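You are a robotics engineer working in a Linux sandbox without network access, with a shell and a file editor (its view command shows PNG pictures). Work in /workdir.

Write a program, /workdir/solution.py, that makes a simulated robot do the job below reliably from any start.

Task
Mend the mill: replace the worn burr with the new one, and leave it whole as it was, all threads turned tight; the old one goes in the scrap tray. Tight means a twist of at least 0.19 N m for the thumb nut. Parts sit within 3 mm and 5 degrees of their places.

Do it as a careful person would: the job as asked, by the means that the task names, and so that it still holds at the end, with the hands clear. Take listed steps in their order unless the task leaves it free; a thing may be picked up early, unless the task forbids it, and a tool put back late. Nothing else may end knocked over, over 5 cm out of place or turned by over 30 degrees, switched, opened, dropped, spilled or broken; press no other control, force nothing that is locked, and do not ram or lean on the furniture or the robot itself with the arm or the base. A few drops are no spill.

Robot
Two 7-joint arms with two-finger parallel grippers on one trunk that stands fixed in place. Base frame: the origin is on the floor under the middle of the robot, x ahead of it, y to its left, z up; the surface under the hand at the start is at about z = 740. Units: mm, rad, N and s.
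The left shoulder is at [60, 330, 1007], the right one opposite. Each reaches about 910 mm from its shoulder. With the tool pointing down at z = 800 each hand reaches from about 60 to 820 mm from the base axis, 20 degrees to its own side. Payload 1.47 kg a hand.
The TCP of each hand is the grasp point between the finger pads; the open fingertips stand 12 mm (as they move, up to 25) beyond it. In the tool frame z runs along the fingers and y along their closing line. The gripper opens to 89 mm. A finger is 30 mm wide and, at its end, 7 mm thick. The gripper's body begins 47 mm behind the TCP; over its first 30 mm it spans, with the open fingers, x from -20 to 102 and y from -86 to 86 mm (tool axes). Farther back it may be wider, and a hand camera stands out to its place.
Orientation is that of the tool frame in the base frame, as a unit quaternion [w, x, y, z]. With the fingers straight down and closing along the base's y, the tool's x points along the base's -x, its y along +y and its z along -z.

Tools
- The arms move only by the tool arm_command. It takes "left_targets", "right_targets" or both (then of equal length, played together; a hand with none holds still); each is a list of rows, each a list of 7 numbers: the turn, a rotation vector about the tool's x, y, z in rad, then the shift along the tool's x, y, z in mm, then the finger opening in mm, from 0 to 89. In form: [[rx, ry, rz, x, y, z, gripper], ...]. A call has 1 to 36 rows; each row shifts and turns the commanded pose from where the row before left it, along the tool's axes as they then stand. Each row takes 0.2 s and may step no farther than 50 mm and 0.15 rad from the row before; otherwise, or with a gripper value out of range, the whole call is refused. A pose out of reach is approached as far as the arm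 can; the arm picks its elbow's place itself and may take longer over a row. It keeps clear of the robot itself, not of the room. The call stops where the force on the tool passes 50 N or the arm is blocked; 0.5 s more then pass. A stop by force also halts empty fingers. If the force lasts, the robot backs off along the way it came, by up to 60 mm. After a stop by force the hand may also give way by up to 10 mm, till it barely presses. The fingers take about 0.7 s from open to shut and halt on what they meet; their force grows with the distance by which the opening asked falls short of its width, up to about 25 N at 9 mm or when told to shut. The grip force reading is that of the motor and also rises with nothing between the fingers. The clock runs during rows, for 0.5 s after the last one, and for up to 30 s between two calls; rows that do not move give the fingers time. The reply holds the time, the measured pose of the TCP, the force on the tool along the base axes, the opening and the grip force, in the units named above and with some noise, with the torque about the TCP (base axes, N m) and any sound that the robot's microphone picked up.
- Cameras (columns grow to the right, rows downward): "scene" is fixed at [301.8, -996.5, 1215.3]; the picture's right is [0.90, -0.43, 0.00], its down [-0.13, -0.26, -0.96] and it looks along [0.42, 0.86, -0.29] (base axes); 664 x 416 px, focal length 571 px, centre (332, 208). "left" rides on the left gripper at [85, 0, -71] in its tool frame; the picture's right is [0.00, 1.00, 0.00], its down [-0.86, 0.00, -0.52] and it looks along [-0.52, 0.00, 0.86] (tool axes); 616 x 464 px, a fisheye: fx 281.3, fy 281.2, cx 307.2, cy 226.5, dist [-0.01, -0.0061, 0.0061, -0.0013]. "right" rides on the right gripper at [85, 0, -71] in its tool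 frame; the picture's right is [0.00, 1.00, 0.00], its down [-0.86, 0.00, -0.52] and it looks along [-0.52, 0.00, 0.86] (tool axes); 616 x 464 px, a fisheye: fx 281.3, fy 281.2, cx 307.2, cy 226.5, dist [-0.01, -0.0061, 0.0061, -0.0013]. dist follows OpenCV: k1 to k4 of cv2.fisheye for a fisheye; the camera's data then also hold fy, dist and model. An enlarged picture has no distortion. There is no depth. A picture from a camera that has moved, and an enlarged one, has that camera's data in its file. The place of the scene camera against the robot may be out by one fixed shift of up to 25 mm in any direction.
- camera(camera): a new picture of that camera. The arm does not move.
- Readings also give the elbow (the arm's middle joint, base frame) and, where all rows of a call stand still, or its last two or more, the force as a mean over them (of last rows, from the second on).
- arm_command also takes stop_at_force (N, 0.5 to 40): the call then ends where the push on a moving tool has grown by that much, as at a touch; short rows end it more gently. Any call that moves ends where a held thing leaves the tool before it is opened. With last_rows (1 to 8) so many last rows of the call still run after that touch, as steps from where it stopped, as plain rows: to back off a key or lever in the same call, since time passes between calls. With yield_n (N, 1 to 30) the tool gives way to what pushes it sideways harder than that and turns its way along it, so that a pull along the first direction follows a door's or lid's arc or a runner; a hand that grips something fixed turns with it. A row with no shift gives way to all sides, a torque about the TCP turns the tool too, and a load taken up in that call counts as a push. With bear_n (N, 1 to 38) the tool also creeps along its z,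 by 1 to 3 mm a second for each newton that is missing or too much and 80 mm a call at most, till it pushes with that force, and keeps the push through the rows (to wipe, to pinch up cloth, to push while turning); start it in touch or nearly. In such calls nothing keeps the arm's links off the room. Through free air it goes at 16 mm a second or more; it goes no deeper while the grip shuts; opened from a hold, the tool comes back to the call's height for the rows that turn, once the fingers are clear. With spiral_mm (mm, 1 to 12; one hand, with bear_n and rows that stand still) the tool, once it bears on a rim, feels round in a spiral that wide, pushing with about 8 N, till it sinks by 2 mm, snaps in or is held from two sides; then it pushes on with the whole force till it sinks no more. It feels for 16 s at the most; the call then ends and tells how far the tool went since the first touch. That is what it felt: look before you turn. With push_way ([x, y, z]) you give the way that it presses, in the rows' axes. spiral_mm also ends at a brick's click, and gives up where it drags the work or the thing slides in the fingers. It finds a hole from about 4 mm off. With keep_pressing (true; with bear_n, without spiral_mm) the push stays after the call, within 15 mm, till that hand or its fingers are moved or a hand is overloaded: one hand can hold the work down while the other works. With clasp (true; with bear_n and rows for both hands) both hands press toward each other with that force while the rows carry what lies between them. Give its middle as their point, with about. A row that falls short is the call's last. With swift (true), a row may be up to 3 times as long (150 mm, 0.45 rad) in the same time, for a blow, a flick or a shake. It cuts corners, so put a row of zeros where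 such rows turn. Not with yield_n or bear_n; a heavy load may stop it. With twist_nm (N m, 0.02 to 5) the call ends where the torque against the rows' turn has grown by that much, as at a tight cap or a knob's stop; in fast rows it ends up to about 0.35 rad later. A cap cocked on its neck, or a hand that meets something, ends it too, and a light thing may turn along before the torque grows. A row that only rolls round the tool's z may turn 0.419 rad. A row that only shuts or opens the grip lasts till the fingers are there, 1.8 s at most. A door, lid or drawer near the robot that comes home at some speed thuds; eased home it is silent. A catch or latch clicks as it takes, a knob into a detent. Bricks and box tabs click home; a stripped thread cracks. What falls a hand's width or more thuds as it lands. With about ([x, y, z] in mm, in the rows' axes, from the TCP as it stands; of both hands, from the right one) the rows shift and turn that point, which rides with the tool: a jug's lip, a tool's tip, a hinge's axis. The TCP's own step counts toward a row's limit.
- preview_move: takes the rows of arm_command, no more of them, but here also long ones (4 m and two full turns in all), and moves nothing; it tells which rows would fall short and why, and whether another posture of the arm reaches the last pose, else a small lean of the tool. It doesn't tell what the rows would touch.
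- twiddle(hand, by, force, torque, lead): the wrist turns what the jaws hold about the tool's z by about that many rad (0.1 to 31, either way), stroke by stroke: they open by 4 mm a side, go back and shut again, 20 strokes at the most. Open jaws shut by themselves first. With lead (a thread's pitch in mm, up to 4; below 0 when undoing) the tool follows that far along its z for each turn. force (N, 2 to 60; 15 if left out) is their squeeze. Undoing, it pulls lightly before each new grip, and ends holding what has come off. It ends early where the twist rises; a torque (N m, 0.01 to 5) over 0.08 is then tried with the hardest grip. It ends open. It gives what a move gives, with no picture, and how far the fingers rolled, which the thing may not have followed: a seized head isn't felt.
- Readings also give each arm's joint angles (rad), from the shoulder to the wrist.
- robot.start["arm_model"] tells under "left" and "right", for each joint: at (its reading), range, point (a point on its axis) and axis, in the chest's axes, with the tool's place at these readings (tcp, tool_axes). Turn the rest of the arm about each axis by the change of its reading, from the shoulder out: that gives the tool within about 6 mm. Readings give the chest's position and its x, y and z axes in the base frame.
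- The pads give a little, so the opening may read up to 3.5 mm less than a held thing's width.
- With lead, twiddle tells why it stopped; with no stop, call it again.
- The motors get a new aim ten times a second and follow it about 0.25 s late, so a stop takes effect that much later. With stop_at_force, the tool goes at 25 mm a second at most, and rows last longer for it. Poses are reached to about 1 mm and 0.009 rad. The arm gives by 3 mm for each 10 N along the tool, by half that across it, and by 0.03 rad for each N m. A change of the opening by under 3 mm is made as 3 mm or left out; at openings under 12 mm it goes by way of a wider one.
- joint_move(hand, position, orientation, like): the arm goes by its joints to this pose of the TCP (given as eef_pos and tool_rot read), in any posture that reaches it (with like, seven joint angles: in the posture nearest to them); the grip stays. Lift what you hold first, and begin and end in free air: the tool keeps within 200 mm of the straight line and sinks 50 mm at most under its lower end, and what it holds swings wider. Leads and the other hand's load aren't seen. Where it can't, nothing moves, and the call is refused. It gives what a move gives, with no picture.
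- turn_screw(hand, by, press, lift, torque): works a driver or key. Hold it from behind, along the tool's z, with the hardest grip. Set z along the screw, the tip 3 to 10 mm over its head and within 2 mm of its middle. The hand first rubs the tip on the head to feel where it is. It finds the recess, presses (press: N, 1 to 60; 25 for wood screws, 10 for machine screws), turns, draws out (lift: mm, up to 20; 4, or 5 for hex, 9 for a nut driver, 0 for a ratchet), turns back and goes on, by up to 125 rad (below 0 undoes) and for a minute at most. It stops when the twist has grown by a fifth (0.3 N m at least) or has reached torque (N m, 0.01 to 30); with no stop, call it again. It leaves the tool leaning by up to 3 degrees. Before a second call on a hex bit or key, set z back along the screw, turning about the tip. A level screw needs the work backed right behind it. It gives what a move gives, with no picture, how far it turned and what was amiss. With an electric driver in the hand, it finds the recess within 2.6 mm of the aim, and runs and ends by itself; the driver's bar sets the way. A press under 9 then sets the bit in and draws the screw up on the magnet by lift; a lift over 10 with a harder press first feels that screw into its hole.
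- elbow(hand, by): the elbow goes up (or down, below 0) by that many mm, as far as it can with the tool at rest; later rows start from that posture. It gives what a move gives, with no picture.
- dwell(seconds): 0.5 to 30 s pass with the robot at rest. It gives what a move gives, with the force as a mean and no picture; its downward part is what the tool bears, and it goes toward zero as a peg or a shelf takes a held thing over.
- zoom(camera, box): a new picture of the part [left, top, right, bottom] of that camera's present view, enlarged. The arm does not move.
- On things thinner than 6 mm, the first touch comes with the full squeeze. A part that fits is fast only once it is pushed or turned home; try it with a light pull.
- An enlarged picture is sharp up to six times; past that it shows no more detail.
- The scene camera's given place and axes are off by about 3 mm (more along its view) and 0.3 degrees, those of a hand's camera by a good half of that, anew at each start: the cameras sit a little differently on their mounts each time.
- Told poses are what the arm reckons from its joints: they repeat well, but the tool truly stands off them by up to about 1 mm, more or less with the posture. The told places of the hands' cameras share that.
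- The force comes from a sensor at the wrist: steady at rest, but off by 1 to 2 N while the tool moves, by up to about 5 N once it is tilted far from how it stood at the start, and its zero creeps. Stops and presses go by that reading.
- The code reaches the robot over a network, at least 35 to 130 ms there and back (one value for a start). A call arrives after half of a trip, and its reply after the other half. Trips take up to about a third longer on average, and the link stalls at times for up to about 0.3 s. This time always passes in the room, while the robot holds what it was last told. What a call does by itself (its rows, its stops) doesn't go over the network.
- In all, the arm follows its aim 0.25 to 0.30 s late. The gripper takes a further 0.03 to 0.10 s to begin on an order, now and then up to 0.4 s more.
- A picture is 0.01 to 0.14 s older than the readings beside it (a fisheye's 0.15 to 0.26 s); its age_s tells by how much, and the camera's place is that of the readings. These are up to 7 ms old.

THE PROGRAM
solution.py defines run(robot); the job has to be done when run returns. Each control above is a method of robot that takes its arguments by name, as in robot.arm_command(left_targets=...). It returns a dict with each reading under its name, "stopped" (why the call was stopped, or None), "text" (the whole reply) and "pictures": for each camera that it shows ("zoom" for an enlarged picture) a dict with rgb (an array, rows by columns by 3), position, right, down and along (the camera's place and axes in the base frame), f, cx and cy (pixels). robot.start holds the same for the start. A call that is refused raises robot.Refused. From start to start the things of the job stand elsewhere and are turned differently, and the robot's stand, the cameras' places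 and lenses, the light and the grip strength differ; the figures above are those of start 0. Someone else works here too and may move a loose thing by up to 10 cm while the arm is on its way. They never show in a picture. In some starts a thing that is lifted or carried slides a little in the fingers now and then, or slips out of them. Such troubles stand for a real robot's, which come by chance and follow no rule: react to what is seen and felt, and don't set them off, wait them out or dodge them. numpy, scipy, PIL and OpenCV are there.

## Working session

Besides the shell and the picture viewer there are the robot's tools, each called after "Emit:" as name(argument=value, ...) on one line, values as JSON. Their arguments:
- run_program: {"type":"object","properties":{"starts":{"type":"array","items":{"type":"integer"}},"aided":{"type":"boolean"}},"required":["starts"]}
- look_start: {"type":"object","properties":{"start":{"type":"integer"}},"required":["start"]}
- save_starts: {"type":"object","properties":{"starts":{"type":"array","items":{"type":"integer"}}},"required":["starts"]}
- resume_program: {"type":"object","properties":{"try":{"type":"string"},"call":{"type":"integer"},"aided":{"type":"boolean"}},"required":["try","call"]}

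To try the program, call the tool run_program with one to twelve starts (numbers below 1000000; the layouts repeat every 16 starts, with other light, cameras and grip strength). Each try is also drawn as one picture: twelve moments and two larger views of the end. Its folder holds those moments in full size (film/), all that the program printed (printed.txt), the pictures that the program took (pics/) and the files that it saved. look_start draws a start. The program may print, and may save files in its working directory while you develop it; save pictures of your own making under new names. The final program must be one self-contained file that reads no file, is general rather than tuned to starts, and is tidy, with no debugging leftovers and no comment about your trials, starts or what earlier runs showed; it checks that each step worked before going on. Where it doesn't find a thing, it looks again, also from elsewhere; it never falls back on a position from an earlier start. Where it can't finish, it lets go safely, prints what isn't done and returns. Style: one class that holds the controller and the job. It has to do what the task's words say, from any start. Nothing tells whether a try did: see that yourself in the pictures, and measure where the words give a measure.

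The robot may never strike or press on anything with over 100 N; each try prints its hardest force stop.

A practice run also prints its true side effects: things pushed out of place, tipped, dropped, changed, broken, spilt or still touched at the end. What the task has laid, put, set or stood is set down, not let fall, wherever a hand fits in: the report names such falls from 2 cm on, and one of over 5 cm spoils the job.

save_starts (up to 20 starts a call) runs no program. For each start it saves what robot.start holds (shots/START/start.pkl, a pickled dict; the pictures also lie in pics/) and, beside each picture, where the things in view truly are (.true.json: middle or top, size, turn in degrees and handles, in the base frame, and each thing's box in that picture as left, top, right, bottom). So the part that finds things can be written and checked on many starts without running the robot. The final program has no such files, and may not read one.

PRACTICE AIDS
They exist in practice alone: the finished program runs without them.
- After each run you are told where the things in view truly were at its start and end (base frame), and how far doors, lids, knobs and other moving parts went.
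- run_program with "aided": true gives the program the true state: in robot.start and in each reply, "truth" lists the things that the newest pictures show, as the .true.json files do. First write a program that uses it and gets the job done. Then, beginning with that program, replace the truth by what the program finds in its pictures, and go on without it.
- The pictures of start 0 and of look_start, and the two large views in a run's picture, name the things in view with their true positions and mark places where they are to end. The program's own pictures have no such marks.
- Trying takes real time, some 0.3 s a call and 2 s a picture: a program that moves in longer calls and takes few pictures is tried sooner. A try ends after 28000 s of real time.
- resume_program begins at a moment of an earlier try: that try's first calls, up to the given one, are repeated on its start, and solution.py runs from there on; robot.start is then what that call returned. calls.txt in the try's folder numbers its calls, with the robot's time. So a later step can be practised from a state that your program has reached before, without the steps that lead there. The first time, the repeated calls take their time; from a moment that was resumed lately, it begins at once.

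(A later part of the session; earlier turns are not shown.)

```bash
cd /workdir && ls && wc -l src/*.py && cat mk.sh && cat src/head.py
```

```text
dev
log.txt
mk.sh
mki.sh
pics
runs
shots
show.py
solution.py
src
src_v1
src_v2
start0
  573 src/head.py
  698 src/job.py
 1271 total
#!/bin/bash
cd /workdir
if [ "$1" = final ]; then cat src/head.py src/job.py > solution.py; else cat src/head.py src/job.py dev/hook.py > solution.py; fi
python -c "import solution" && wc -l solution.py
"""Mends a hand mill: takes it apart, swaps the worn burr for the new one and builds it up again.

Poses are 4 x 4 matrices in the base frame (mm, rad). A part's pose lies at the middle of its foot, with z
along its bore. Parts are found, on the table and in the fingers, by fitting their edges to the hand cameras'
pictures. A LookupError means that a part is not where it should be, and the step is tried again;
a RuntimeError ends the job.
"""
from dataclasses import dataclass, replace
from itertools import product

import cv2
import numpy as np
from scipy.optimize import least_squares
from scipy.spatial.transform import Rotation

TABLE = 740.0
ABOVE_MILL = TABLE + 183
LOOKOUT = TABLE + 300
GRID = np.dstack([*np.mgrid[150:1050:5, -750:750:5], np.full((180, 300), TABLE)])
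SIDE = {'left': 1, 'right': -1}
FINGERTIP = 25                  # how far the fingers end beyond the TCP
STROKE = 2.0                    # the wrist's roll to either side in turning the nut
LEANS = np.radians([-20, 62])   # how far the hand can lean, toward its camera's side, close over the table
PITCH = 1.0                     # of the nut's thread
THREAD_START = 6.0              # the height over its seat at which the nut meets the thread
STACK = ('worn burr', 'hopper', 'crank', 'thumb nut')

# Colours as log(R/G) and log(G/B) against the table's, each with its tolerance.
BARE = (0.0, 0.0, 0.11, 0.15)
BRASS = (0.24, 0.88, 0.22, 0.40)
BROWN = (0.31, 0.12, 0.16, 0.22)
STEEL = (-0.04, -0.07, 0.16, 0.25)
RED = (0.68, -0.08, 0.27, 0.20)


@dataclass
class Part:
    """The shape and look of a thing, and how it is held."""
    colour: tuple
    posts: list                 # upright cylinders that enclose it: x, y, radius, height
    patch: list = ()            # points that show the colour
    rings: list = ()            # round edges seen from above: radius, height, half arc (below 0: far side), lobes
    lines: list = ()            # straight edges
    brim: tuple = (0, 0)        # radius and height of a top that hides the edges under it
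    bodies: list = ()           # its round bodies: x, and the corners (radius, height) of a cut, anticlockwise
    spin: float = 0.0           # how far it can turn about its bore before it looks the same
    seat: float = 0.0           # the height of its foot on the mill
    play: tuple = (0.5, 0.5, 8, 0, 0)       # how far it may shift and tilt there
    slack: tuple = (9, 1.5, 9, 0, 0.35)     # how far it may shift and tilt in the fingers
    pinch: tuple = (0, 0, 0)    # where the pads meet it
    depth: float = 0.0          # how far beyond the TCP that is
    roll: float = 0.0           # the hand's sideways lean
    heading: float = np.pi / 2  # the hand's usual yaw, toward its own side
    leans: tuple = (0,)         # the forward leans of the hand that the hold allows, in degrees
    gap: float = 48             # the opening that leaves it in view
    width: tuple = (20, 28)     # the opening in a good hold
    rests: list = ()            # the turns in which it can lie after a fall, in degrees
    handle: tuple = (0, 0, 0)   # where the pads meet it then
    slants: tuple = (-20, -10, 0, 15, 30)   # the leans of the hand that take it deep enough there, in degrees
    heart: tuple = (0, 0, 0)    # the middle of what shows its colour

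    @property
    def snug(self):
        """The opening in which the fingers go round it."""
        return self.width[1] + 11

    @property
    def radius(self):
        return self.posts[0][2]

    @property
    def extent(self):
        return max(x + radius for x, _, radius, _ in self.posts)


def cross(radius, height):
    return [(radius, 0, height), (-radius, 0, height), (0, radius, height), (0, -radius, height)]


BURR = dict(
    posts=[(0, 0, 24, 46)], patch=[*cross(8, 46), (0, 0, 12)],
    rings=[(5.35, 46, 180), (10.15, 46, 180), (11, 45, 90), (23.6, 1.5, 85)],
    bodies=[(0, [(5.35, 0), (23, 0), (24, 5.5), (12.8, 29.5), (11, 29.5), (11, 45.5), (5.35, 46)])],
    seat=65, play=(0.5, 0.5, 1, 0, 0), pinch=(0, 0, 39), depth=21, leans=(0, 10, 20, 30), gap=52, width=(17, 26),
    rests=[(0, 107, 0)], handle=(0, 0, 45), slants=(-10, 0, 12), heart=(0, 0, 20))
ARM = dict(
    colour=BROWN, posts=[(0, 0, 12, 14), (43, 0, 20, 6), (86, 0, 12, 38)],
    patch=[(86, 0, 14), (86, 0, 20), (86, 0, 26)], spin=np.pi, seat=143, pinch=(0, 0, 8))
ARM_EDGES = [((20, 7, 5.5), (72, 7, 5.5)), ((20, -7, 5.5), (72, -7, 5.5))]
PARTS = {
    'mill': Part(
        colour=BRASS, patch=cross(30, 119), pinch=(0, 0, 140),
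        posts=[(0, 0, 62, 9), (0, 0, 52, 76), (0, 0, 5, 169), *product((-40, 40), (-40, 40), [25], [11])],
        rings=[(46, 129, 180), (44.5, 129, 180), (44.5, 125.3, -70), (3.35, 174, 180), (12.2, 174, -100)]),
    'scrap tray': Part(colour=RED, posts=[(0, 0, 85, 25)]),
    'thumb nut': Part(
        colour=BRASS, posts=[(0, 0, 13, 17)], patch=cross(8, 15),
        rings=[(3.35, 17, 180), (12.12, 17, 180, 0.35), (12.6, 5.7, 70, 0.35)],
        bodies=[(0, [(3.35, 0), (8, 0), (8, 5), (12.7, 5.3), (12.7, 17), (3.35, 17)])],
        spin=0.3, seat=157, play=(0.5, 0.5, 12, 0, 0), pinch=(0, 0, 11), depth=16,
        rests=[(0, 47, 0), (0, 90, 0), (0, 180, 0)], handle=(0, 0, 11), heart=(0, 0, 11)),
    'crank': Part(
        rings=[(4.9, 14, 125), (11.8, 14, 180), (11.8, 0.1, 70)], lines=[*ARM_EDGES, ((3.3, -2.8, 14), (3.3, 2.8, 14))],
        bodies=[(0, [(4.9, 0), (11.8, 0), (11.8, 14), (4.9, 14)]),
                (86, [(0, 6), (7, 6), (7.5, 13), (12, 24), (12, 33), (10.5, 36.5), (7, 38), (0, 38)])],
        play=(1.2, 1.2, 14, 0, 0.1), depth=18.5,
        rests=[(82, 0, 0), (-82, 0, 0)], handle=(86, 0, 27), heart=(86, 0, 27), **ARM),
    'crank arm': Part(lines=ARM_EDGES, play=(0, 0, 0, 0, 0), **ARM),
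    'hopper': Part(
        colour=BRASS, posts=[(0, 0, 46, 60)], patch=cross(30, 50), brim=(45.5, 60),
        rings=[(46, 60, 180), (44.5, 60, 180), (44.5, 56.3, -80), (46, 56, 60), (37, 8, 60), (37, 12, 90),
               (28, 14, 60)],
        bodies=[(0, [(25, 0), (29, 0), (29, 8), (37, 8), (37, 12), (28, 14), (46, 56), (46, 60), (44.5, 60)])],
        seat=69, play=(8, 8, 0, 0, 0), slack=(8, 8, 8, 0.2, 0.2), pinch=(0, 43, 58), depth=3,
        roll=np.radians(38), heading=np.radians(170), gap=26, width=(4, 13),
        rests=[(79, 0, 0), (180, 0, 0)], handle=(0, 0, 30), heart=(0, 0, 30)),
    'worn burr': Part(colour=BROWN, **BURR),
    'new burr': Part(colour=STEEL, **BURR),
}
UPTURNED_HOPPER = replace(PARTS['hopper'], handle=(0, 0, 10), depth=5, roll=0.0, gap=89, width=(66, 78))


# Poses

inverse = np.linalg.inv
norm = np.linalg.norm


def frame(position=(0, 0, 0), turn=(0, 0, 0)):
    pose = np.eye(4)
    pose[:3, :3] = Rotation.from_rotvec(turn).as_matrix()
    pose[:3, 3] = position
    return pose


DOWN = frame(turn=(0, np.pi, 0))
BACK = frame((0, 0, -55))


def standing(xy, z, yaw=0.0):
    return frame((xy[0], xy[1], z), (0, 0, yaw))


def raised(pose, by):
    return frame((0, 0, by)) @ pose


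def at_height(pose, z):
    return raised(pose, z - pose[2, 3])


def carried(pose, points):
    return np.asarray(points, float) @ pose[:3, :3].T + pose[:3, 3]


def apart(pose, other):
    return norm((pose - other)[:2, 3])


def turn_of(pose):
    return Rotation.from_matrix(pose[:3, :3]).as_rotvec()


def yaw_of(pose):
    return np.arctan2(-pose[0, 1], pose[1, 1])


def lean_of(tool):
    """How far the fingers lean from straight down toward the camera's side."""
    return np.arctan2(tool[2, 0], -tool[2, 2])


def wrapped(angle):
    return (angle + np.pi) % (2 * np.pi) - np.pi


def tipped(place):
    return place[2, 2] < 0.94


def lying(place):
    return abs(place[2, 2]) < 0.94


def on_mill(place):
    return place[2, 3] > TABLE + 45 and not tipped(place)


# Shapes

def circle(radius, height, angle):
    return np.stack(np.broadcast_arrays(radius * np.cos(angle), radius * np.sin(angle), height), -1)


def line(start, end):
    """Points along a line, each with a close neighbour: shape (2, n, 3)."""
    run = np.subtract(end, start)
    shares = np.linspace(0, 1, int(4 + norm(run) / 4)) + [[0], [0.002]]
    return start + shares[..., None] * run


def skin(part):
    """Points all over a part."""
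    angle = np.radians(np.arange(0, 360, 45))
    return np.vstack([circle(*corner, angle) + (x, 0, 0) for x, cut in part.bodies for corner in cut]
                     + [line(*ends)[0, ::4] for ends in part.lines])


def inside(part, points):
    """Which points lie within the round bodies of a part."""
    within = np.zeros(points.shape[:-1], bool)
    for x, cut in part.bodies:
        radius, z = np.hypot(points[..., 0] - x, points[..., 1]), points[..., 2]
        for (r0, z0), (r1, z1) in zip(cut, cut[1:] + cut[:1]):
            within ^= ((z0 > z) != (z1 > z)) & (radius + 0.1 < r0 + (r1 - r0) * (z - z0) / (z1 - z0 or 1))
    return within


def resting(part, place, floor=TABLE):
    return raised(place, floor - carried(place, skin(part))[:, 2].min())


def resting_poses(part, xy):
    """The poses, in steps of 30 degrees, in which a part may have come to rest with its heart over a point."""
    for rest in [(0, 0, 0), *part.rests]:
        turned = frame(turn=np.radians(rest)) @ frame(np.negative(part.heart))
        for yaw in range(0, 360, 30 if lying(turned) or part.lines else 360):
            yield resting(part, standing(xy, 0, np.radians(yaw)) @ turned)


def level_axes(part, place):
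    """Level axes at the point where a part is taken; a lying part's bore lies over their x."""
    *xy, z = carried(place, part.handle if tipped(place) else (0, 0, part.pinch[2]))
    return standing(xy, z, np.arctan2(place[1, 2], place[0, 2]) if lying(place) else yaw_of(place))


def hand_shape(opening):
    """Balls (x, y, z, radius) in the tool frame that stand for the fingers, the gripper's body and the wrist."""
    tips = [(x, side * (opening / 2 + 4), 20, 5) for x in (-10, 0, 10) for side in (-1, 1)]
    knuckles = [(0, side * (opening / 2 + 18), -30, 18) for side in (-1, 1)]
    body = [(x, y, z, 20) for z in (-67, -120, -180) for x in range(14 + z // 4, 100, 28) for y in (-50, -17, 17, 50)]
    return np.array(tips + knuckles + body + [(0, 0, -250, 55)], float)


def part_shape(part):
    return np.pad(skin(part), ((0, 0), (0, 1)))


def placed(pose, balls):
    return np.column_stack([carried(pose, balls[:, :3]), balls[:, 3]])


def distances(balls, posts):
    """How far each ball lies beside, and how far above, each post (x, y, top, radius)."""
    beside = norm(balls[:, None, :2] - posts[:, :2], axis=-1) - balls[:, 3:] - posts[:, 3]
    return beside, balls[:, 2:3] - balls[:, 3:] - posts[:, 2]


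def room(pose, balls, posts):
    return np.maximum(*distances(placed(pose, balls), posts)).min(initial=np.inf)


# Pictures

def camera_frame(picture):
    axes = Rotation.from_matrix(np.column_stack([picture['right'], picture['down'], picture['along']]))
    return frame(picture['position'], axes.as_rotvec())


def project(view, points):
    """The pixels at which a view shows these points."""
    x, y, z = np.moveaxis((points - view['pose'][:3, 3]) @ view['pose'][:3, :3], -1, 0)
    if view.get('model') == 'fisheye':
        radius = np.hypot(x, y)
        angle = np.arctan2(radius, z)
        scale = angle * np.polyval([*view['dist'][::-1], 1], angle ** 2) / np.maximum(radius, 1e-9)
    else:
        scale = 1 / np.maximum(z, 1e-3)
    return np.stack([view['cx'] + view['f'] * x * scale, view['cy'] + view.get('fy', view['f']) * y * scale], -1)


def sample(image, pixels):
    return cv2.remap(image, pixels.astype(np.float32), None, cv2.INTER_LINEAR)


def tints(rgb):
    level = np.log(cv2.GaussianBlur(rgb, (0, 0), 1.2).astype(np.float32) + 6)
    return level[..., :2] - level[..., 1:]


def likeness(view, colour):
    """For each pixel, from 0 to 1, how well it has this colour."""
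    off = (tints(view['rgb']) - view['table'] - colour[:2]) / colour[2:]
    return np.exp(-(off ** 2).sum(-1) ** 2).astype(np.float32)


def edge_field(view, blur):
    """The colour gradient as a doubled-angle vector with its strength, so that light and dark sides count alike."""
    image = cv2.GaussianBlur(np.log(view['rgb'].astype(np.float32) + 25), (0, 0), blur)
    gx, gy = cv2.Sobel(image, -1, 1, 0) * blur / 8, cv2.Sobel(image, -1, 0, 1) * blur / 8
    return np.dstack([(gx * gx - gy * gy).sum(2), (2 * gx * gy).sum(2), (gx * gx + gy * gy).sum(2)])


def across(field, normals):
    """The part of sampled edge strength that lies across these normals."""
    nx, ny = normals[..., 0], normals[..., 1]
    return field[..., 0] * (nx * nx - ny * ny) + field[..., 1] * 2 * nx * ny


def showing(field, pixels, normals):
    """How clearly, up to 1, an edge shows across each normal."""
    found = sample(field, pixels)
    return across(found, normals) / (found[..., 2] + 0.025 ** 2)


def square(size):
    return np.ones((size, size), np.uint8)


def largest_region(mask, narrowest):
    """The largest connected region of a mask, without what is narrower than so many cells."""
    opened = cv2.morphologyEx(np.uint8(mask), cv2.MORPH_OPEN, square(narrowest))
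    labels = cv2.connectedComponents(opened, connectivity=4)[1]
    return labels == 1 + np.bincount(labels.ravel(), minlength=2)[1:].argmax()


def bare_cells(view):
    """The cells of the table's grid that a view shows plain and in the table's colour."""
    pixels = project(view, GRID)
    plain = sample(edge_field(view, 1.2), pixels)[..., 2] < 0.03 ** 2
    lit = sample(view['rgb'], pixels).max(-1) > 60
    return cv2.medianBlur(np.uint8(plain & lit & (sample(likeness(view, BARE), pixels) > 0.5)), 5) > 0


def small_things(view, colour, once_bare):
    """The places of small things of this colour that lie where the table was once seen bare."""
    bare, eye = bare_cells(view), view['pose'][:3, 3]
    coloured = (sample(likeness(view, colour), project(view, GRID)) > 0.3) & once_bare & ~bare
    count, labels = cv2.connectedComponents(cv2.morphologyEx(np.uint8(coloured), cv2.MORPH_CLOSE, square(3)))
    ground = largest_region(bare, 3)
    for blob in (np.uint8(labels == label) for label in range(1, count)):
        if 8 < blob.sum() < 400 and ground[cv2.dilate(blob, square(13)) > cv2.dilate(blob, square(7))].mean() > 0.3:
            shadow = GRID[blob > 0].mean(0)
            yield shadow + (eye - shadow) * 12 / (eye[2] - TABLE)


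def top_edges(part, eye):
    """The round edges of an upright part that show from a point in its frame."""
    for radius, height, half, *lobe in part.rings:
        count = int(np.clip(np.sqrt(radius) * abs(half) / 18, 10, 48)) * (1 + len(lobe))
        angle = np.arctan2(eye[1], eye[0]) + np.pi * (half < 0) + np.radians(half) * np.linspace(-1, 1, count + 1)
        angle = (angle[1:] + angle[:-1]) / 2 + [[0], [0.01]]
        yield circle(radius + sum(lobe) * np.cos(18 * angle), height, angle)


def side_edges(part, eye):
    """The sharp corners and the silhouette of a part's round bodies, from any point in its frame."""
    for x, cut in part.bodies:
        cut, toward, distance = np.array(cut, float), np.arctan2(eye[1], eye[0] - x), np.hypot(eye[1], eye[0] - x)
        runs = np.roll(cut, -1, 0) - cut
        normals = runs[:, ::-1] * [1, -1] / norm(runs, axis=1, keepdims=True)
        outward, needed = normals[:, 0] * distance, (normals * (cut - (0, eye[2]))).sum(1)
        for i, (radius, height) in enumerate(cut):
            angle = np.linspace(-np.pi, np.pi, int(8 * np.sqrt(radius)), endpoint=False)
            before, after = (outward[face] * np.cos(angle) > needed[face] for face in (i - 1, i))
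            shown = (before != after) | before & (normals[i - 1] @ normals[i] < 0.6)
            yield circle(radius, height, toward + angle[shown] + [[0], [0.01]]) + (x, 0, 0)
            if abs(needed[i]) < outward[i] and runs[i, 1] > 3:
                for angle in toward + np.arccos(needed[i] / outward[i]) * np.array([-1, 1]):
                    yield line(*(circle(*cut[i] + share * runs[i], angle) + (x, 0, 0) for share in (0.15, 0.85)))


def outline(part, pose, view):
    """Points on those edges of a part that the view can show, each with a close neighbour: shape (2, n, 3)."""
    eye = carried(inverse(pose), view['pose'][:3, 3])
    from_above = not tipped(pose) and eye[2] > np.hypot(*eye[:2]) / 2
    edges = top_edges if from_above else side_edges
    pairs = np.concatenate([*edges(part, eye), *(line(*ends) for ends in part.lines)], 1)
    points, rays = pairs[0], np.linspace(pairs[0], eye, 200)[1:]
    x, y, z = np.moveaxis(carried(inverse(view['tool']) @ pose, rays), -1, 0)
    y = abs(y) - view['opening'] / 2 - 1.5
    hidden = ((abs(x) < 13) & (z < 25) & (y > 0) & (y < 8 + (25 - z) / 2)).any(0)
    if from_above:
        radius, top = part.brim
        crossing = points + (eye - points) * (top - points[:, 2:]) / (eye[2] - points[:, 2:])
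        hidden |= (points[:, 2] < top - 3.8) & (norm(crossing[:, :2], axis=1) < radius)
    else:
        hidden |= inside(part, rays).any(0)
    return pairs[:, ~hidden] if (~hidden).sum() > 20 else pairs


def shifted(points, axes, moves):
    """Points given in some axes, in the base frame after each small move (shift and turn) in those axes."""
    turns = Rotation.from_rotvec(moves[:, 3:]).as_matrix().transpose(0, 2, 1)
    return carried(axes, points[..., None, :, :] @ turns + moves[:, None, :3])


def traced(view, pairs):
    """Pixels and picture normals of pairs of neighbouring edge points."""
    pixels, beside = project(view, pairs)
    normals = (beside - pixels)[..., ::-1] * [1, -1]
    return pixels, normals / (norm(normals, axis=-1, keepdims=True) + 1e-12)


def nearest_edges(field, pixels, normals, reach):
    """The strongest edge within reach of each pixel along its normal, and a weight for how clear it is."""
    steps = np.linspace(-reach, reach, 21)
    found = sample(field, pixels[:, None] + steps[:, None] * normals[:, None])
    strength = np.sqrt(np.maximum(0, across(found, normals[:, None])))
    before, here, after = strength[:, :-2], strength[:, 1:-1], strength[:, 2:]
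    peaks = here * (here > before) * (here >= after)
    best = np.arange(len(pixels)), (peaks * np.exp(-(steps[1:-1] / reach) ** 2)).argmax(1)
    bend = np.minimum(before[best] - 2 * here[best] + after[best], -1e-9)
    offset = steps[1:-1][best[1]] + reach / 10 * np.clip((before[best] - after[best]) / (2 * bend), -0.5, 0.5)
    return pixels + offset[:, None] * normals, peaks[best] ** 2 / (found[:, 1:-1, 2][best] + 0.02 ** 2)


def fit_part(view, part, pose, span, axes=None):
    """Searches round a pose, by the span of three shifts and three turns in level axes, for the best fit of a part.

    Gives that pose and its score: the share of the part's edges that show there, less if the colour is wrong.
    """
    span, axes = np.array(span, float), level_axes(part, pose) if axes is None else axes
    pairs, patch = (carried(inverse(axes) @ pose, points) for points in (outline(part, pose, view), part.patch))
    colour, random = likeness(view, part.colour), np.random.default_rng(0)
    scale = view['f'] / norm((axes - view['pose'])[:3, 3])
    fields = {blur: edge_field(view, max(0.9, blur * scale)) for blur in (1.4, 0.8, 0.4, 0.2)}
    probes = np.vstack([np.zeros(6), np.eye(6) * 1e-3])

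    def score(moves, blur, every=1):
        edges = showing(fields[blur], *traced(view, shifted(pairs[:, ::every], axes, moves))).mean(1)
        tint = sample(colour, project(view, shifted(patch, axes, moves))).mean(1)
        return edges - np.maximum(0, 0.35 - tint)

    def settled(move, first):
        for blur, reach in ((0.8, 2.5), (0.4, 1.6), (0.4, 1.0), (0.2, 0.7), (0.2, 0.5), (0.2, 0.5))[first:]:
            pixels, normals = traced(view, shifted(pairs, axes, move + probes))
            found, weight = nearest_edges(fields[blur], pixels[0], normals[0], max(2.0, reach * scale))
            miss = ((pixels - found) * normals[0]).sum(-1)
            weight = weight / np.hypot(1, miss[0] / max(1.0, blur * scale))
            slopes = (miss[1:] - miss[0]).T * 1e3 * span * weight[:, None]
            step = np.linalg.solve(slopes.T @ slopes + 4 * np.eye(6), slopes.T @ (miss[0] * weight))
            move = np.clip(move - span * step, -span, span)
        return move

    moves = random.uniform(-1, 1, (int(6000 + 1.5 * span[0] * span[1]), 6)) * span
    scores = np.concatenate([score(some, 1.4, 2) for some in np.array_split(moves, len(moves) // 3000)])
    close = moves[:4000] * random.uniform(0, 1, (4000, 1)) ** np.array([1, 1, 1, 1, 1, 0])
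    seeds = [np.zeros(6), *close[np.argsort(-score(close, 0.4, 2))[:3]]]
    moves = np.repeat(moves[np.argsort(-scores)[:100]], 40, 0)
    moves = np.clip(moves + random.normal(size=moves.shape) * [1, 1, 1, 0.025, 0.025, 0.025], -span, span)
    moves[::2, 5] = random.uniform(-1, 1, len(moves) // 2) * span[5]
    moves = moves[np.argsort(-score(moves, 0.8, 2))]
    while len(moves) and len(seeds) < 22:
        seeds.append(moves[0])
        moves = moves[norm((moves - moves[0]) * [1, 1, 1, 30, 30, 30], axis=1) > 1.5]
    moves = np.array([settled(seed, first) for seed in seeds for first in (0, 3)])
    scores = (score(moves, 0.2) + score(moves, 0.4)) / 2
    move = moves[scores.argmax()]
    return axes @ frame(move[:3], move[3:]) @ inverse(axes) @ pose, scores.max()


def weakest_side(view, part, pose):
    """The share of a part's edges that show in the direction in which the fewest do; low on mere straight lines."""
    pixels, normals = traced(view, carried(pose, outline(part, pose, view)))
    field = edge_field(view, max(0.9, 0.3 * view['f'] / norm((pose - view['pose'])[:3, 3])))
    weights = (normals @ circle(1, 0, np.radians(np.arange(0, 180, 15)))[:, :2].T) ** 2
    return (showing(field, pixels[None], normals) @ weights / weights.sum(0)).min()


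def fit_at_rest(view, part, pose, span):
    """Fits a part that rests on the mill, or on the table within span of a pose."""
    play = part.play if on_mill(pose) else (span, span, 0, 0, 0.1 * lying(pose))
    pose, score = fit_part(view, part, pose, (*play, 0.27 if tipped(pose) else part.spin))
    return pose, min(score, weakest_side(view, part, pose) + 0.05) if lying(pose) else score


def best(fits):
    return max(fits, key=lambda fit: fit[1])


# Arms

def to_hold(name, place):
    """The part, as it is held when taken from this pose."""
    return UPTURNED_HOPPER if name == 'hopper' and place[2, 2] < -0.9 else PARTS[name]


def grip_on(part, lean=0.0):
    """The tool's pose in the frame of an upright part."""
    return frame(part.pinch) @ DOWN @ frame(turn=(part.roll, lean, 0)) @ frame((0, 0, -part.depth))


def grips(part, place):
    """Tool poses that take a part. A tipped one is taken by its upper wall, or else across its bore."""
    axes = level_axes(part, place)
    x, y, z = axes[:3, 3]
    two_ways = lying(place) or part.lines
    headings = yaw_of(axes) + np.array([0, np.pi]) if two_ways else np.radians(np.arange(0, 360, 10))
    if not tipped(place):
        for heading, lean in product(headings, np.radians(part.leans)):
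            yield standing((x, y), place[2, 3], heading) @ grip_on(part, lean)
    elif part.roll:
        for turn in np.linspace(-0.6, 0.6, 5):
            yield place @ frame(turn=(0, 0, turn)) @ grip_on(part)
    else:
        for heading, lean in product(headings, np.radians(part.slants)):
            back = max(5, FINGERTIP + (TABLE + 1 + 15 * abs(np.sin(lean)) - z) / np.cos(lean))
            tool = standing((x, y), z, heading) @ DOWN @ frame(turn=(0, lean, 0)) @ frame((0, 0, -back))
            pads = list(product((-14, 14), np.array([-0.5, 0.5]) * part.width[1], range(-20, FINGERTIP, 4)))
            if not inside(part, carried(inverse(place) @ tool, pads)).any():
                yield tool


def overlean(hold):
    """How much farther than it can the hand would have to lean to stand its load upright."""
    return lean_of(hold) - np.clip(lean_of(hold), *LEANS)


def steps_along(way):
    return [inverse(here) @ there for here, there in zip(way, way[1:])]


def from_shoulder(hand, pose):
    return pose[:3, 3] - (60, SIDE[hand] * 330, 1007)


def bearing(hand, pose):
    x, y, _ = from_shoulder(hand, pose)
    return np.arctan2(y, x)


def heading_of(tool):
    return yaw_of(tool @ DOWN)


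def twist_of(hand, tool):
    """How far the hand is rolled from the middle of its wrist's range."""
    return wrapped(heading_of(tool) - bearing(hand, tool) - np.pi)


def overreach(hand, tool):
    """By how much the arm is too short for a pose; below 0 it reaches."""
    offset, along = from_shoulder(hand, tool), tool[:3, 2]
    outward = np.cross((offset[1], -offset[0], 0), along)
    return norm(offset - 247 * along - 76 * outward / norm(outward)) - 638


def strain(hand, tool):
    """A cost for a pose that is too far, too near, across the trunk or at the end of the wrist's roll."""
    return (10 * max(0, overreach(hand, tool)) + 3 * max(0, 300 - norm(from_shoulder(hand, tool)[:2]))
            + 1500 * max(0, -SIDE[hand] * bearing(hand, tool) - 1.05)
            + 200 * max(0, abs(twist_of(hand, tool)) - 2) + 2000 * max(0, abs(twist_of(hand, tool)) - 2.4))


def within_reach(hand, tool, stretch=0):
    """The pose, drawn toward the shoulder as far as the arm needs."""
    while (excess := overreach(hand, tool) - stretch) > 0:
        tool = frame(from_shoulder(hand, tool) * (-1, -1, 0) * (excess + 0.1) / 1500) @ tool
    return tool


def straight_way(hand, start, end, step):
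    """Poses from start to end, rolling the way round that the wrist allows, and bent only to keep within reach."""
    swing = bearing(hand, end) + twist_of(hand, end) - bearing(hand, start) - twist_of(hand, start)
    lean = turn_of(inverse(start) @ frame(turn=(0, 0, -swing)) @ end)
    count = int(max(norm((end - start)[:3, 3]) / step, (abs(swing) + norm(lean)) / 0.145)) + 1
    poses = [start]
    for share in np.linspace(0, 1, count + 1)[1:]:
        pose = frame(turn=(0, 0, swing * share)) @ start @ frame(turn=lean * share)
        pose[:3, 3] = (start + share * (end - start))[:3, 3]
        poses.append(within_reach(hand, pose, 5))
    return poses
```

```bash
cd /workdir && sed -n 1,420p src/job.py
```

```text
class MillMender:
    """Controls both arms and does the job. The right hand works on the mill, the left one serves the scrap tray."""

    def __init__(self, robot):
        self.robot, self.reply, self.rested = robot, robot.start, False
        self.aim = {hand: self.pose(hand) for hand in SIDE}
        self.opening = dict.fromkeys(SIDE, 89.0)
        self.mount = {hand: inverse(self.aim[hand]) @ camera_frame(robot.start['pictures'][hand]) for hand in SIDE}
        self.lens = dict.fromkeys(SIDE, np.eye(4))
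        self.table_tint = {}
        self.bare = np.zeros(GRID.shape[:2], bool)
        self.at = {}            # the pose of each known thing
        self.hand = 'right'     # the hand at work
        self.part = None        # the part that it takes or holds
        self.load = None        # the name of what it holds
        self.hold = None        # its pose in the load's frame
        self.upset = False      # whether the part in question may have fallen
        self.missed = []        # the grips that did not get to it
        self.doubted = []       # the places at which a closer look did not show it
        self.handed = 0         # how often the other hand has brought it nearer

    # Moving

    def call(self, control, **arguments):
        self.reply = getattr(self.robot, control)(**arguments)
        self.rested = control == 'dwell'

    def pose(self, hand=None):
        hand = hand or self.hand
        turn = Rotation.from_quat(np.roll(self.reply[hand + '_tool_rot'], -1))
        return frame(self.reply[hand + '_eef_pos'], turn.as_rotvec())

    def targets(self, hand, steps):
        return {hand + '_targets': [np.round([*turn_of(step), *step[:3, 3], self.opening[hand]], 6).tolist()
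                                    for step in steps]}

    def reaches(self, hand, tool):
        """Puts a hand to work and asks the robot whether it can come to a pose from above."""
        self.use(hand)
        *way, above = straight_way(hand, self.aim[hand], at_height(tool, max(ABOVE_MILL, tool[2, 3])), 30)
        preview = self.robot.preview_move(**self.targets(hand, steps_along([*way[::3], above, tool])))
        return 'fall short' not in preview['text']

    def first_reached(self, options):
        """The first pair of a hand and its pose that the robot can reach, or else the very first."""
        hand, tool = next((option for option in options[:30] if self.reaches(*option)), options[0])
        self.use(hand)
        return hand, tool

    def follow(self, steps, **options):
        """Moves the hand by steps given in its own axes; tells whether it got through them unstopped."""
        hand = self.hand
        for first in range(0, len(steps), 36):
            self.call('arm_command', **self.targets(hand, steps[first:first + 36]), **options)
            if self.reply['stopped'] or 'out of reach' in self.reply['text'] or 'bear_n' in options:
                self.aim[hand] = self.pose()
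                return False
        for step in steps:
            self.aim[hand] = self.aim[hand] @ step
        return True

    def move(self, target, step=30, **options):
        way = straight_way(self.hand, self.aim[self.hand], target, step)
        free = self.follow(steps_along(way), **options)
        if self.reply['stopped'] and 'stop_at_force' in options:
            reached = self.pose()
            self.aim[self.hand] = min(straight_way(self.hand, way[0], target, 0.3),
                                      key=lambda pose: norm((pose - reached)[:3, 3]))
        return free

    def grip(self, opening):
        self.opening[self.hand] = opening
        self.follow([np.eye(4)])

    def roll(self, angle, opening, sink=0.0, **options):
        """Sets the opening, sinks a little and rolls round the tool's axis, clockwise for an angle above 0."""
        count = int(abs(angle) / 0.41) + 1
        self.opening[self.hand] = opening
        return self.follow([np.eye(4), frame((0, 0, sink))] + [frame(turn=(0, 0, angle / count))] * count, **options)

    def trim(self):
        """Draws the reckoned aim part of the way to the reading, which scatters round the true one."""
        off = inverse(self.aim[self.hand]) @ self.pose()
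        share = 0.4 if norm(off[:3, 3]) < 3 else 1
        self.aim[self.hand] = self.aim[self.hand] @ frame(off[:3, 3] * share, turn_of(off) * share)

    def travel(self, target, opening=None):
        """Goes up as far as the things on the way demand, across, and down to the target."""
        self.trim()
        hand, start, posts = self.hand, self.aim[self.hand], self.posts()
        opening = self.opening[hand] if opening is None else opening
        balls = hand_shape(max(opening, self.reply[hand + '_opening']))
        if self.load:
            balls = np.vstack([balls, placed(inverse(self.hold), part_shape(self.part))])
        height = TABLE
        for pose in straight_way(hand, start, target, 15):
            beside, above = distances(placed(pose, balls), np.vstack([posts, (0, 0, TABLE + 10, np.inf)]))
            height = max(height, pose[2, 3] + 12 - above[beside < 25].min())
        legs = [(at_height(target, max(height, target[2, 3])), {})]
        if start[2, 3] < height - 1:
            legs.insert(0, (at_height(start, height), {}))
        if target[2, 3] < height:
            legs.append((target, dict(step=5, stop_at_force=8)))
        for pose, options in legs:
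            if not self.move(pose, **options):
                self.check_load()
                raise LookupError(f'the {hand} hand was stopped on its way')
            self.trim()
        off = inverse(target) @ self.pose()
        if norm(off[:3, 3]) > 6 or norm(turn_of(off)) > 0.08:
            raise LookupError(f'the {hand} hand fell short of its aim')
        if opening != self.opening[hand]:
            self.grip(opening)
        self.check_load()

    def home(self):
        return standing((520, SIDE[self.hand] * 400), LOOKOUT + 20, SIDE[self.hand] * np.pi / 2) @ DOWN

    def unfold(self):
        """Takes the hand home by its joints, elbow up and wrist in the middle of its range."""
        hand, home = self.hand, self.home()
        if self.pose()[2, 3] < LOOKOUT:
            self.move(at_height(self.aim[hand], LOOKOUT + 20))
        like = [-SIDE[hand] * bearing(hand, home), 0.3, 0, 1.5, 0, 1.2, SIDE[hand] * twist_of(hand, home)]
        orientation = np.roll(Rotation.from_matrix(home[:3, :3]).as_quat(), 1)
        for _ in range(2):
            try:
                self.call('joint_move', hand=hand, position=home[:3, 3].tolist(), orientation=orientation.tolist(),
                          like=[float(angle) for angle in like])
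                break
            except self.robot.Refused:
                self.move(home)
                self.call('elbow', hand=hand, by=300)
        self.aim[hand] = self.pose()

    def use(self, hand):
        """Sends the hand at work home before the other one takes over, and unfolds an arm that has wound up."""
        if hand != self.hand:
            self.travel(self.home())
            self.hand = hand
        joints = self.reply[hand + '_joint angles']
        if abs(joints[2]) > 1.2 or joints[3] < 0.42 or joints[5] < 0:
            self.unfold()

    # Seeing

    def look(self, centre=None, size=0.0):
        """A view from the hand's camera: the whole of it, or enlarged to this size (mm) round a point."""
        hand = self.hand
        if not self.rested:
            self.call('dwell', seconds=0.5)
        if centre is None:
            picture = self.robot.camera(camera=hand)['pictures'][hand]
        else:
            camera = dict(self.robot.start['pictures'][hand], pose=self.pose() @ self.mount[hand])
            half = np.clip(camera['f'] * size / norm(centre - camera['pose'][:3, 3]), 52, 200)
            middle = np.clip(project(camera, centre), half, np.array(camera['rgb'].shape[1::-1]) - half)
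            box = [int(edge) for edge in (*middle - half, *middle + half)]
            picture = self.robot.zoom(camera=hand, box=box)['pictures']['zoom']
        return dict(picture, pose=camera_frame(picture) @ self.lens[hand], tool=self.pose(),
                    opening=self.reply[hand + '_opening'], table=self.table_tint.get(hand))

    def map_table(self):
        """Gives the whole view and, unless searching, notes where the table shows bare and what its colour is."""
        view = self.look()
        if view['table'] is None:
            pixels = project(view, GRID[20:-10, 20:-20])
            lit = sample(view['rgb'], pixels).max(-1) > 60
            view['table'] = self.table_tint[self.hand] = np.median(sample(tints(view['rgb']), pixels)[lit], 0)
        if not self.upset:
            self.bare |= largest_region(bare_cells(view), 11)
        return view

    def posts(self, without=(), strange=False):
        """The known things as posts (x, y, top, radius); with strange, also all else that isn't bare table."""
        known = {name: [(*carried(pose, (x, y, top)), radius) for x, y, radius, top in PARTS[name].posts]
                 for name, pose in self.at.items()}
        posts = [post for name in known if name not in (self.load, *without) for post in known[name]]
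        if strange:
            cells = GRID[::4, ::4][~self.bare[::4, ::4]]
            cells = np.column_stack([cells[:, :2], np.full((len(cells), 2), (LOOKOUT, 0))])
            posts += list(cells[distances(cells, np.vstack(list(known.values())))[0].min(1) > 40])
        return np.reshape(posts, (-1, 4))

    def could_lie(self, name, place):
        """Whether a place is in the tray or on the open table, within reach and not taken by another thing."""
        posts, xy, radius = self.posts(without=[name, 'scrap tray']), place[:2, 3], PARTS[name].radius
        taken = (norm(posts[:, :2] - xy, axis=1) < 0.72 * (posts[:, 3] + radius)) & (posts[:, 2] < TABLE + 80)
        open_table = (self.bare & (norm(GRID[..., :2] - xy, axis=-1) < 50)).sum() > (130 if lying(place) else 50)
        reached = min(norm(from_shoulder(hand, place)[:2]) for hand in SIDE) < 880
        doubts = sum(apart(place, other) < 20 for other in self.doubted)
        return reached and doubts < 2 and not taken.any() and (open_table or self.in_tray(place))

    def find(self, name, guess, span=8):
        """The pose of a part that rests within span of a guess, or None. One that is upset may lie anyhow."""
        part = PARTS[name]
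        anyhow = self.upset and part.rests and not on_mill(guess)
        view = self.look(level_axes(part, guess)[:3, 3] - (0, 0, part.pinch[2] * 0.3 * (not tipped(guess))),
                         span + part.extent + (30 if anyhow else 5))
        pose, score = fit_at_rest(view, part, guess, span)
        if anyhow:
            others = [fit_at_rest(view, part, other, 30) for other in resting_poses(part, carried(guess, part.heart))]
            pose, score = fit_at_rest(view, part, best([(pose, score), *others])[0], 3)
        if on_mill(guess):
            return pose if score > 0.4 else None
        likely = name == 'mill' or self.could_lie(name, pose)
        return pose if score > (0.75 if not likely else 0.3 if lying(pose) else 0.52) else None

    def find_tray(self):
        view = self.look()
        red = sample(likeness(view, RED), project(view, GRID + (0, 0, 20))) > 0.5
        middle, sides, _ = cv2.minAreaRect(np.float32(GRID[largest_region(red, 1)][:, :2]))
        return standing(middle, TABLE + 4) if min(sides) > 50 else None

    def find_around(self, name, guess):
        """The pose of a thing that stands upright within a hand's length of a guess, or None."""
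        if name == 'scrap tray':
            return self.find_tray()
        part = PARTS[name]
        view = self.look(carried(guess, (0, 0, part.pinch[2] * 0.7)), 135 + part.extent)
        pose, score = fit_at_rest(view, part, guess, 130)
        return self.find(name, pose) if score > (0.2 if self.upset else 0.35) else None

    def look_over(self, place, hand):
        """Takes this hand, or else the other, high over a place; tells whether one could go there."""
        options = [(one, standing(place[:2, 3], LOOKOUT, SIDE[one] * np.pi / 2) @ DOWN) for one in SIDE]
        for one, tool in sorted(options, key=lambda option: strain(*option) + 1000 * (option[0] != hand)):
            if self.reaches(one, tool := within_reach(one, tool)):
                self.travel(tool, 89 if self.upset else None)
                return True
        return False

    def locate(self, name, near, hand):
        """Looks for a thing from above: near a pose, over whatever might be it, and over the whole table."""
        part, yaw = PARTS[name], yaw_of(near)
        tiles = [standing((x, y), TABLE, yaw) for x in (450, 650, 850) for y in range(-500, 501, 200)]
        guesses = sorted(tiles, key=lambda tile: apart(tile, near) + 300 * (tile[1, 3] * SIDE[hand] < -150))
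        guesses, sighted = [standing(near[:2, 3], TABLE, yaw), *guesses], []
        while guesses:
            guess = guesses.pop(0)
            if not self.look_over(guess, hand):
                continue
            view = self.map_table()
            place = self.find_around(name, guess)
            self.upset |= place is None and name in self.at
            points = [near[:3, 3], *small_things(view, part.colour, self.bare)] if self.upset and part.rests else []
            spots = [standing(point, TABLE, yaw) for point in points]
            for spot in sorted(spots, key=lambda spot: -apart(spot, near)):
                if place is not None or not self.could_lie(name, spot):
                    continue
                if apart(spot, guess) < 60:
                    place = self.find(name, spot @ frame(np.multiply(part.heart, (-1, -1, 0))))
                elif all(apart(spot, other) > 40 for other in sighted):
                    guesses.insert(0, spot)
                    sighted.append(spot)
            if place is not None:
                self.at[name] = place
                return place
        raise RuntimeError(f'the {name} is nowhere to be seen')

    def measure_mill(self):
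        """Views the mill from several sides and solves for its axis and for the true seat of the hand's camera."""
        mill, rough, marks, low = PARTS['mill'], self.at['mill'], [], ABOVE_MILL + 30
        for z, twist in ((LOOKOUT, 1.0), (low, 1.8), (low, 0), (low, -1.8), (LOOKOUT, -1.8)):
            self.move(within_reach(self.hand, self.over_mill(z, twist)))
            view = self.look(carried(rough, mill.pinch), 0.45 * (z - TABLE - 75))
            pose, score = fit_part(view, mill, rough, (8, 8, 8, 0, 0, 0))
            pairs = outline(mill, pose, view)
            pixels, normals = traced(view, carried(pose, pairs))
            found, weight = nearest_edges(edge_field(view, 1.0), pixels, normals, 2.5)
            weight = weight / np.hypot(1, ((pixels - found) * normals).sum(1) / 0.7)
            marks += [(view, pairs[0], found, normals * weight[:, None])] * int(score > 0.5)
        if len(marks) < 4:
            raise RuntimeError('the mill could not be measured')

        def misses(guess):
            lens, place = frame(guess[:3], guess[3:6] / 1000), standing(guess[6:], TABLE, yaw_of(rough))
            return np.concatenate([guess[:3] / 2, guess[3:6] / 3] + [
                ((project(dict(view, pose=view['pose'] @ lens), carried(place, points)) - found) * normals).sum(1)
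                for view, points, found, normals in marks])

        solved = least_squares(misses, [0] * 6 + list(rough[:2, 3])).x
        self.lens[self.hand] = frame(solved[:3], solved[3:6] / 1000)
        self.at['mill'] = standing(solved[6:], TABLE, self.crank_yaw(standing(solved[6:], TABLE)))

    def crank_yaw(self, mill):
        """Where the crank points on the mill."""
        for twist in (1.0, -1.0, 0.0):
            self.travel(within_reach(self.hand, self.over_mill(LOOKOUT, twist)))
            arm = self.find('crank arm', raised(mill, PARTS['crank'].seat))
            if arm is not None:
                return yaw_of(arm)
        raise RuntimeError('the crank is not to be seen on the mill')

    def over_mill(self, z, twist):
        mill = self.at['mill']
        return standing(mill[:2, 3], z, bearing(self.hand, mill) + np.pi + twist) @ DOWN

    def seat(self, name):
        """The pose of a part on the mill. The crank points as the mill's x does."""
        return raised(self.at['mill'], PARTS[name].seat)

    def seat_for(self, name, hold):
        """The pose on the mill for a part that is held so. A round one is turned to suit the hand."""
        seat, part = self.seat(name), PARTS[name]
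        return seat if part.lines else standing(seat[:2, 3], seat[2, 3], -part.heading - heading_of(hold))

    def in_tray(self, place):
        return apart(place, self.at['scrap tray']) < 55

    # Holding

    def load_pose(self):
        return self.pose() @ inverse(self.hold)

    def check_load(self):
        """Raises if the opening shows that the load has left the fingers, and notes where to look for it."""
        name = self.load
        if name and not self.part.width[0] < self.reply[self.hand + '_opening'] < self.part.width[1]:
            place, self.load = self.load_pose(), None
            threaded = apart(place, self.at['mill']) < 10
            self.at[name] = standing(place[:2, 3], self.seat(name)[2, 3] if threaded else TABLE, yaw_of(place))
            raise LookupError(f'the {name} is not in the fingers')

    def inspect_hold(self):
        """Measures how the load sits in the fingers, also if it has swung round; tells whether it showed clearly."""
        part, guess, tool = self.part, self.load_pose(), self.pose()
        pads = carried(tool, (0, 0, part.depth))
        axes = standing(pads, pads[2], heading_of(tool))
        view = self.look(carried(guess, skin(part)).mean(0) * 0.5 + pads * 0.5, 25 + min(part.extent, 46))
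        span = (*part.slack, min(part.spin, 0.3))
        pose, score = fit_part(view, part, guess, span, axes)
        if score < 0.55:
            swung = [axes @ frame(turn=(0, swing, 0)) @ inverse(axes) @ guess for swing in np.arange(-1.5, 1.6, 0.3)]
            pose, score = best([(pose, score + 0.05)] + [fit_part(view, part, one, span, axes) for one in swung])
        self.check_load()
        if score > 0.5:
            self.hold = inverse(pose) @ tool
        return score > 0.5

    def facing(self, xy, z, heading):
        """The pose in which the load stands at a point with the hand at this heading."""
        return standing(xy, z, heading - heading_of(self.hold))

    def nearest_to(self, goal):
        """The goal of the load, tilted as little as the hand's lean allows."""
        axes = standing(goal[:2, 3], goal[2, 3], heading_of(goal @ self.hold))
        tilted = axes @ frame(turn=(0, -overlean(self.hold), 0)) @ inverse(axes) @ goal
        return resting(self.part, tilted, goal[2, 3])

    def plan_grip(self, name, hand):
        """The hand and its pose that take a part with room all round, and with the reach to lift and seat it."""
        part, place, fingers = self.part, self.at[name], hand_shape(self.part.snug)
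        posts = self.posts(without=list(PARTS) if on_mill(place) else [name], strange=not on_mill(place))
        if name == 'thumb nut' and on_mill(place):
            wound = standing(place[:2, 3], place[2, 3], heading_of(self.over_mill(0, -STROKE)))
            return self.first_reached([(hand, wound @ grip_on(part))])

        def cost(option):
            taker, tool = option
            hold, poses = inverse(place) @ tool, [tool, tool @ BACK]
            clear = min(room(pose, fingers, posts) for pose in poses)
            if taker == hand == 'right' and not tipped(place):
                poses.append(at_height(self.seat_for(name, hold), ABOVE_MILL) @ hold)
            return (max(strain(taker, pose) for pose in poses) + 10 * max(0, overreach(taker, raised(tool, 100)))
                    + 2 * max(0, 20 - clear) + 100 * max(0, 4 - clear) + 200 * 4 ** self.handed * (taker != hand)
                    + 10 * abs(wrapped(heading_of(tool) - SIDE[taker] * part.heading))
                    + 60 * abs(lean_of(hold)) + 300 * abs(overlean(hold))
                    + 300 * sum(norm((inverse(tool) @ other - np.eye(4)) * (1, 1, 1, 0.02)) < 0.6
                                for who, other in self.missed if who == taker))

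        return self.first_reached(sorted(product([hand] if on_mill(place) else SIDE, grips(part, place)), key=cost))

    def cramped(self, name):
        """Whether a part on the table leaves the fingers no room, by its place or after grips that failed."""
        part, posts = to_hold(name, self.at[name]), self.posts(without=[name, 'scrap tray'])
        return len(self.missed) > 2 or all(room(tool, hand_shape(part.snug), posts) < 1
                                           for tool in grips(part, self.at[name]))

    def draw_out(self, name):
        """Slides a part toward the open table, with the fingers round its heart as low as other things allow."""
        part, place, posts = PARTS[name], self.at[name], self.posts(without=[name], strange=True)
        opening, heart = min(89, 2 * part.radius + 22), carried(place, part.heart)
        fingers, body, angles = hand_shape(opening), part_shape(part), np.radians(np.arange(0, 360, 15))
        tools = [standing(heart, TABLE + FINGERTIP + up, angle) @ DOWN for up in (2, 8, 14, 20) for angle in angles]
        _, tool = self.first_reached(sorted(product(SIDE, tools), key=lambda option: (
            strain(*option) + 100 * max(0, 3 - room(option[1], fingers, posts)) + 10 * option[1][2, 3])))
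        way = max(circle(50, 0, angles), key=lambda way: sum(
            room(frame(share * way) @ place, body, posts) for share in (0.2, 0.5, 1)))
        self.travel(tool @ BACK, opening)
        self.move(tool, 5, stop_at_force=6)
        self.grip(0)
        self.move(frame(way + (0, 0, 3)) @ self.aim[self.hand], 5, stop_at_force=10)
        self.grip(opening)
        self.move(self.aim[self.hand] @ BACK, 12)
        self.at[name], self.missed, self.upset = frame(way) @ place, [], True

    def approach(self, name, hand, close_in):
        """Brings the open fingers just short of a part, or in round it; gives the grip, and notes one that fails."""
        self.part = part = to_hold(name, self.at[name])
        taker, tool = self.plan_grip(name, hand)
        try:
            if not close_in or norm(turn_of(inverse(tool) @ self.pose())) > 0.3:
                self.travel(tool @ BACK, part.gap)
            if close_in:
                self.opening[taker] = part.snug
                if self.move(tool @ BACK):
                    self.move(tool, 5, stop_at_force=6)
                if norm((self.pose() - tool)[:3, 3]) > 3.5:
                    raise LookupError(f'the fingers touched something on their way to the {name}')
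        except LookupError:
            self.missed.append((taker, tool))
            raise
        return tool

    def take(self, name, hand):
        """Picks a part off the mill or the table, with this hand if it can, and lifts it clear."""
        place = self.at[name]
```

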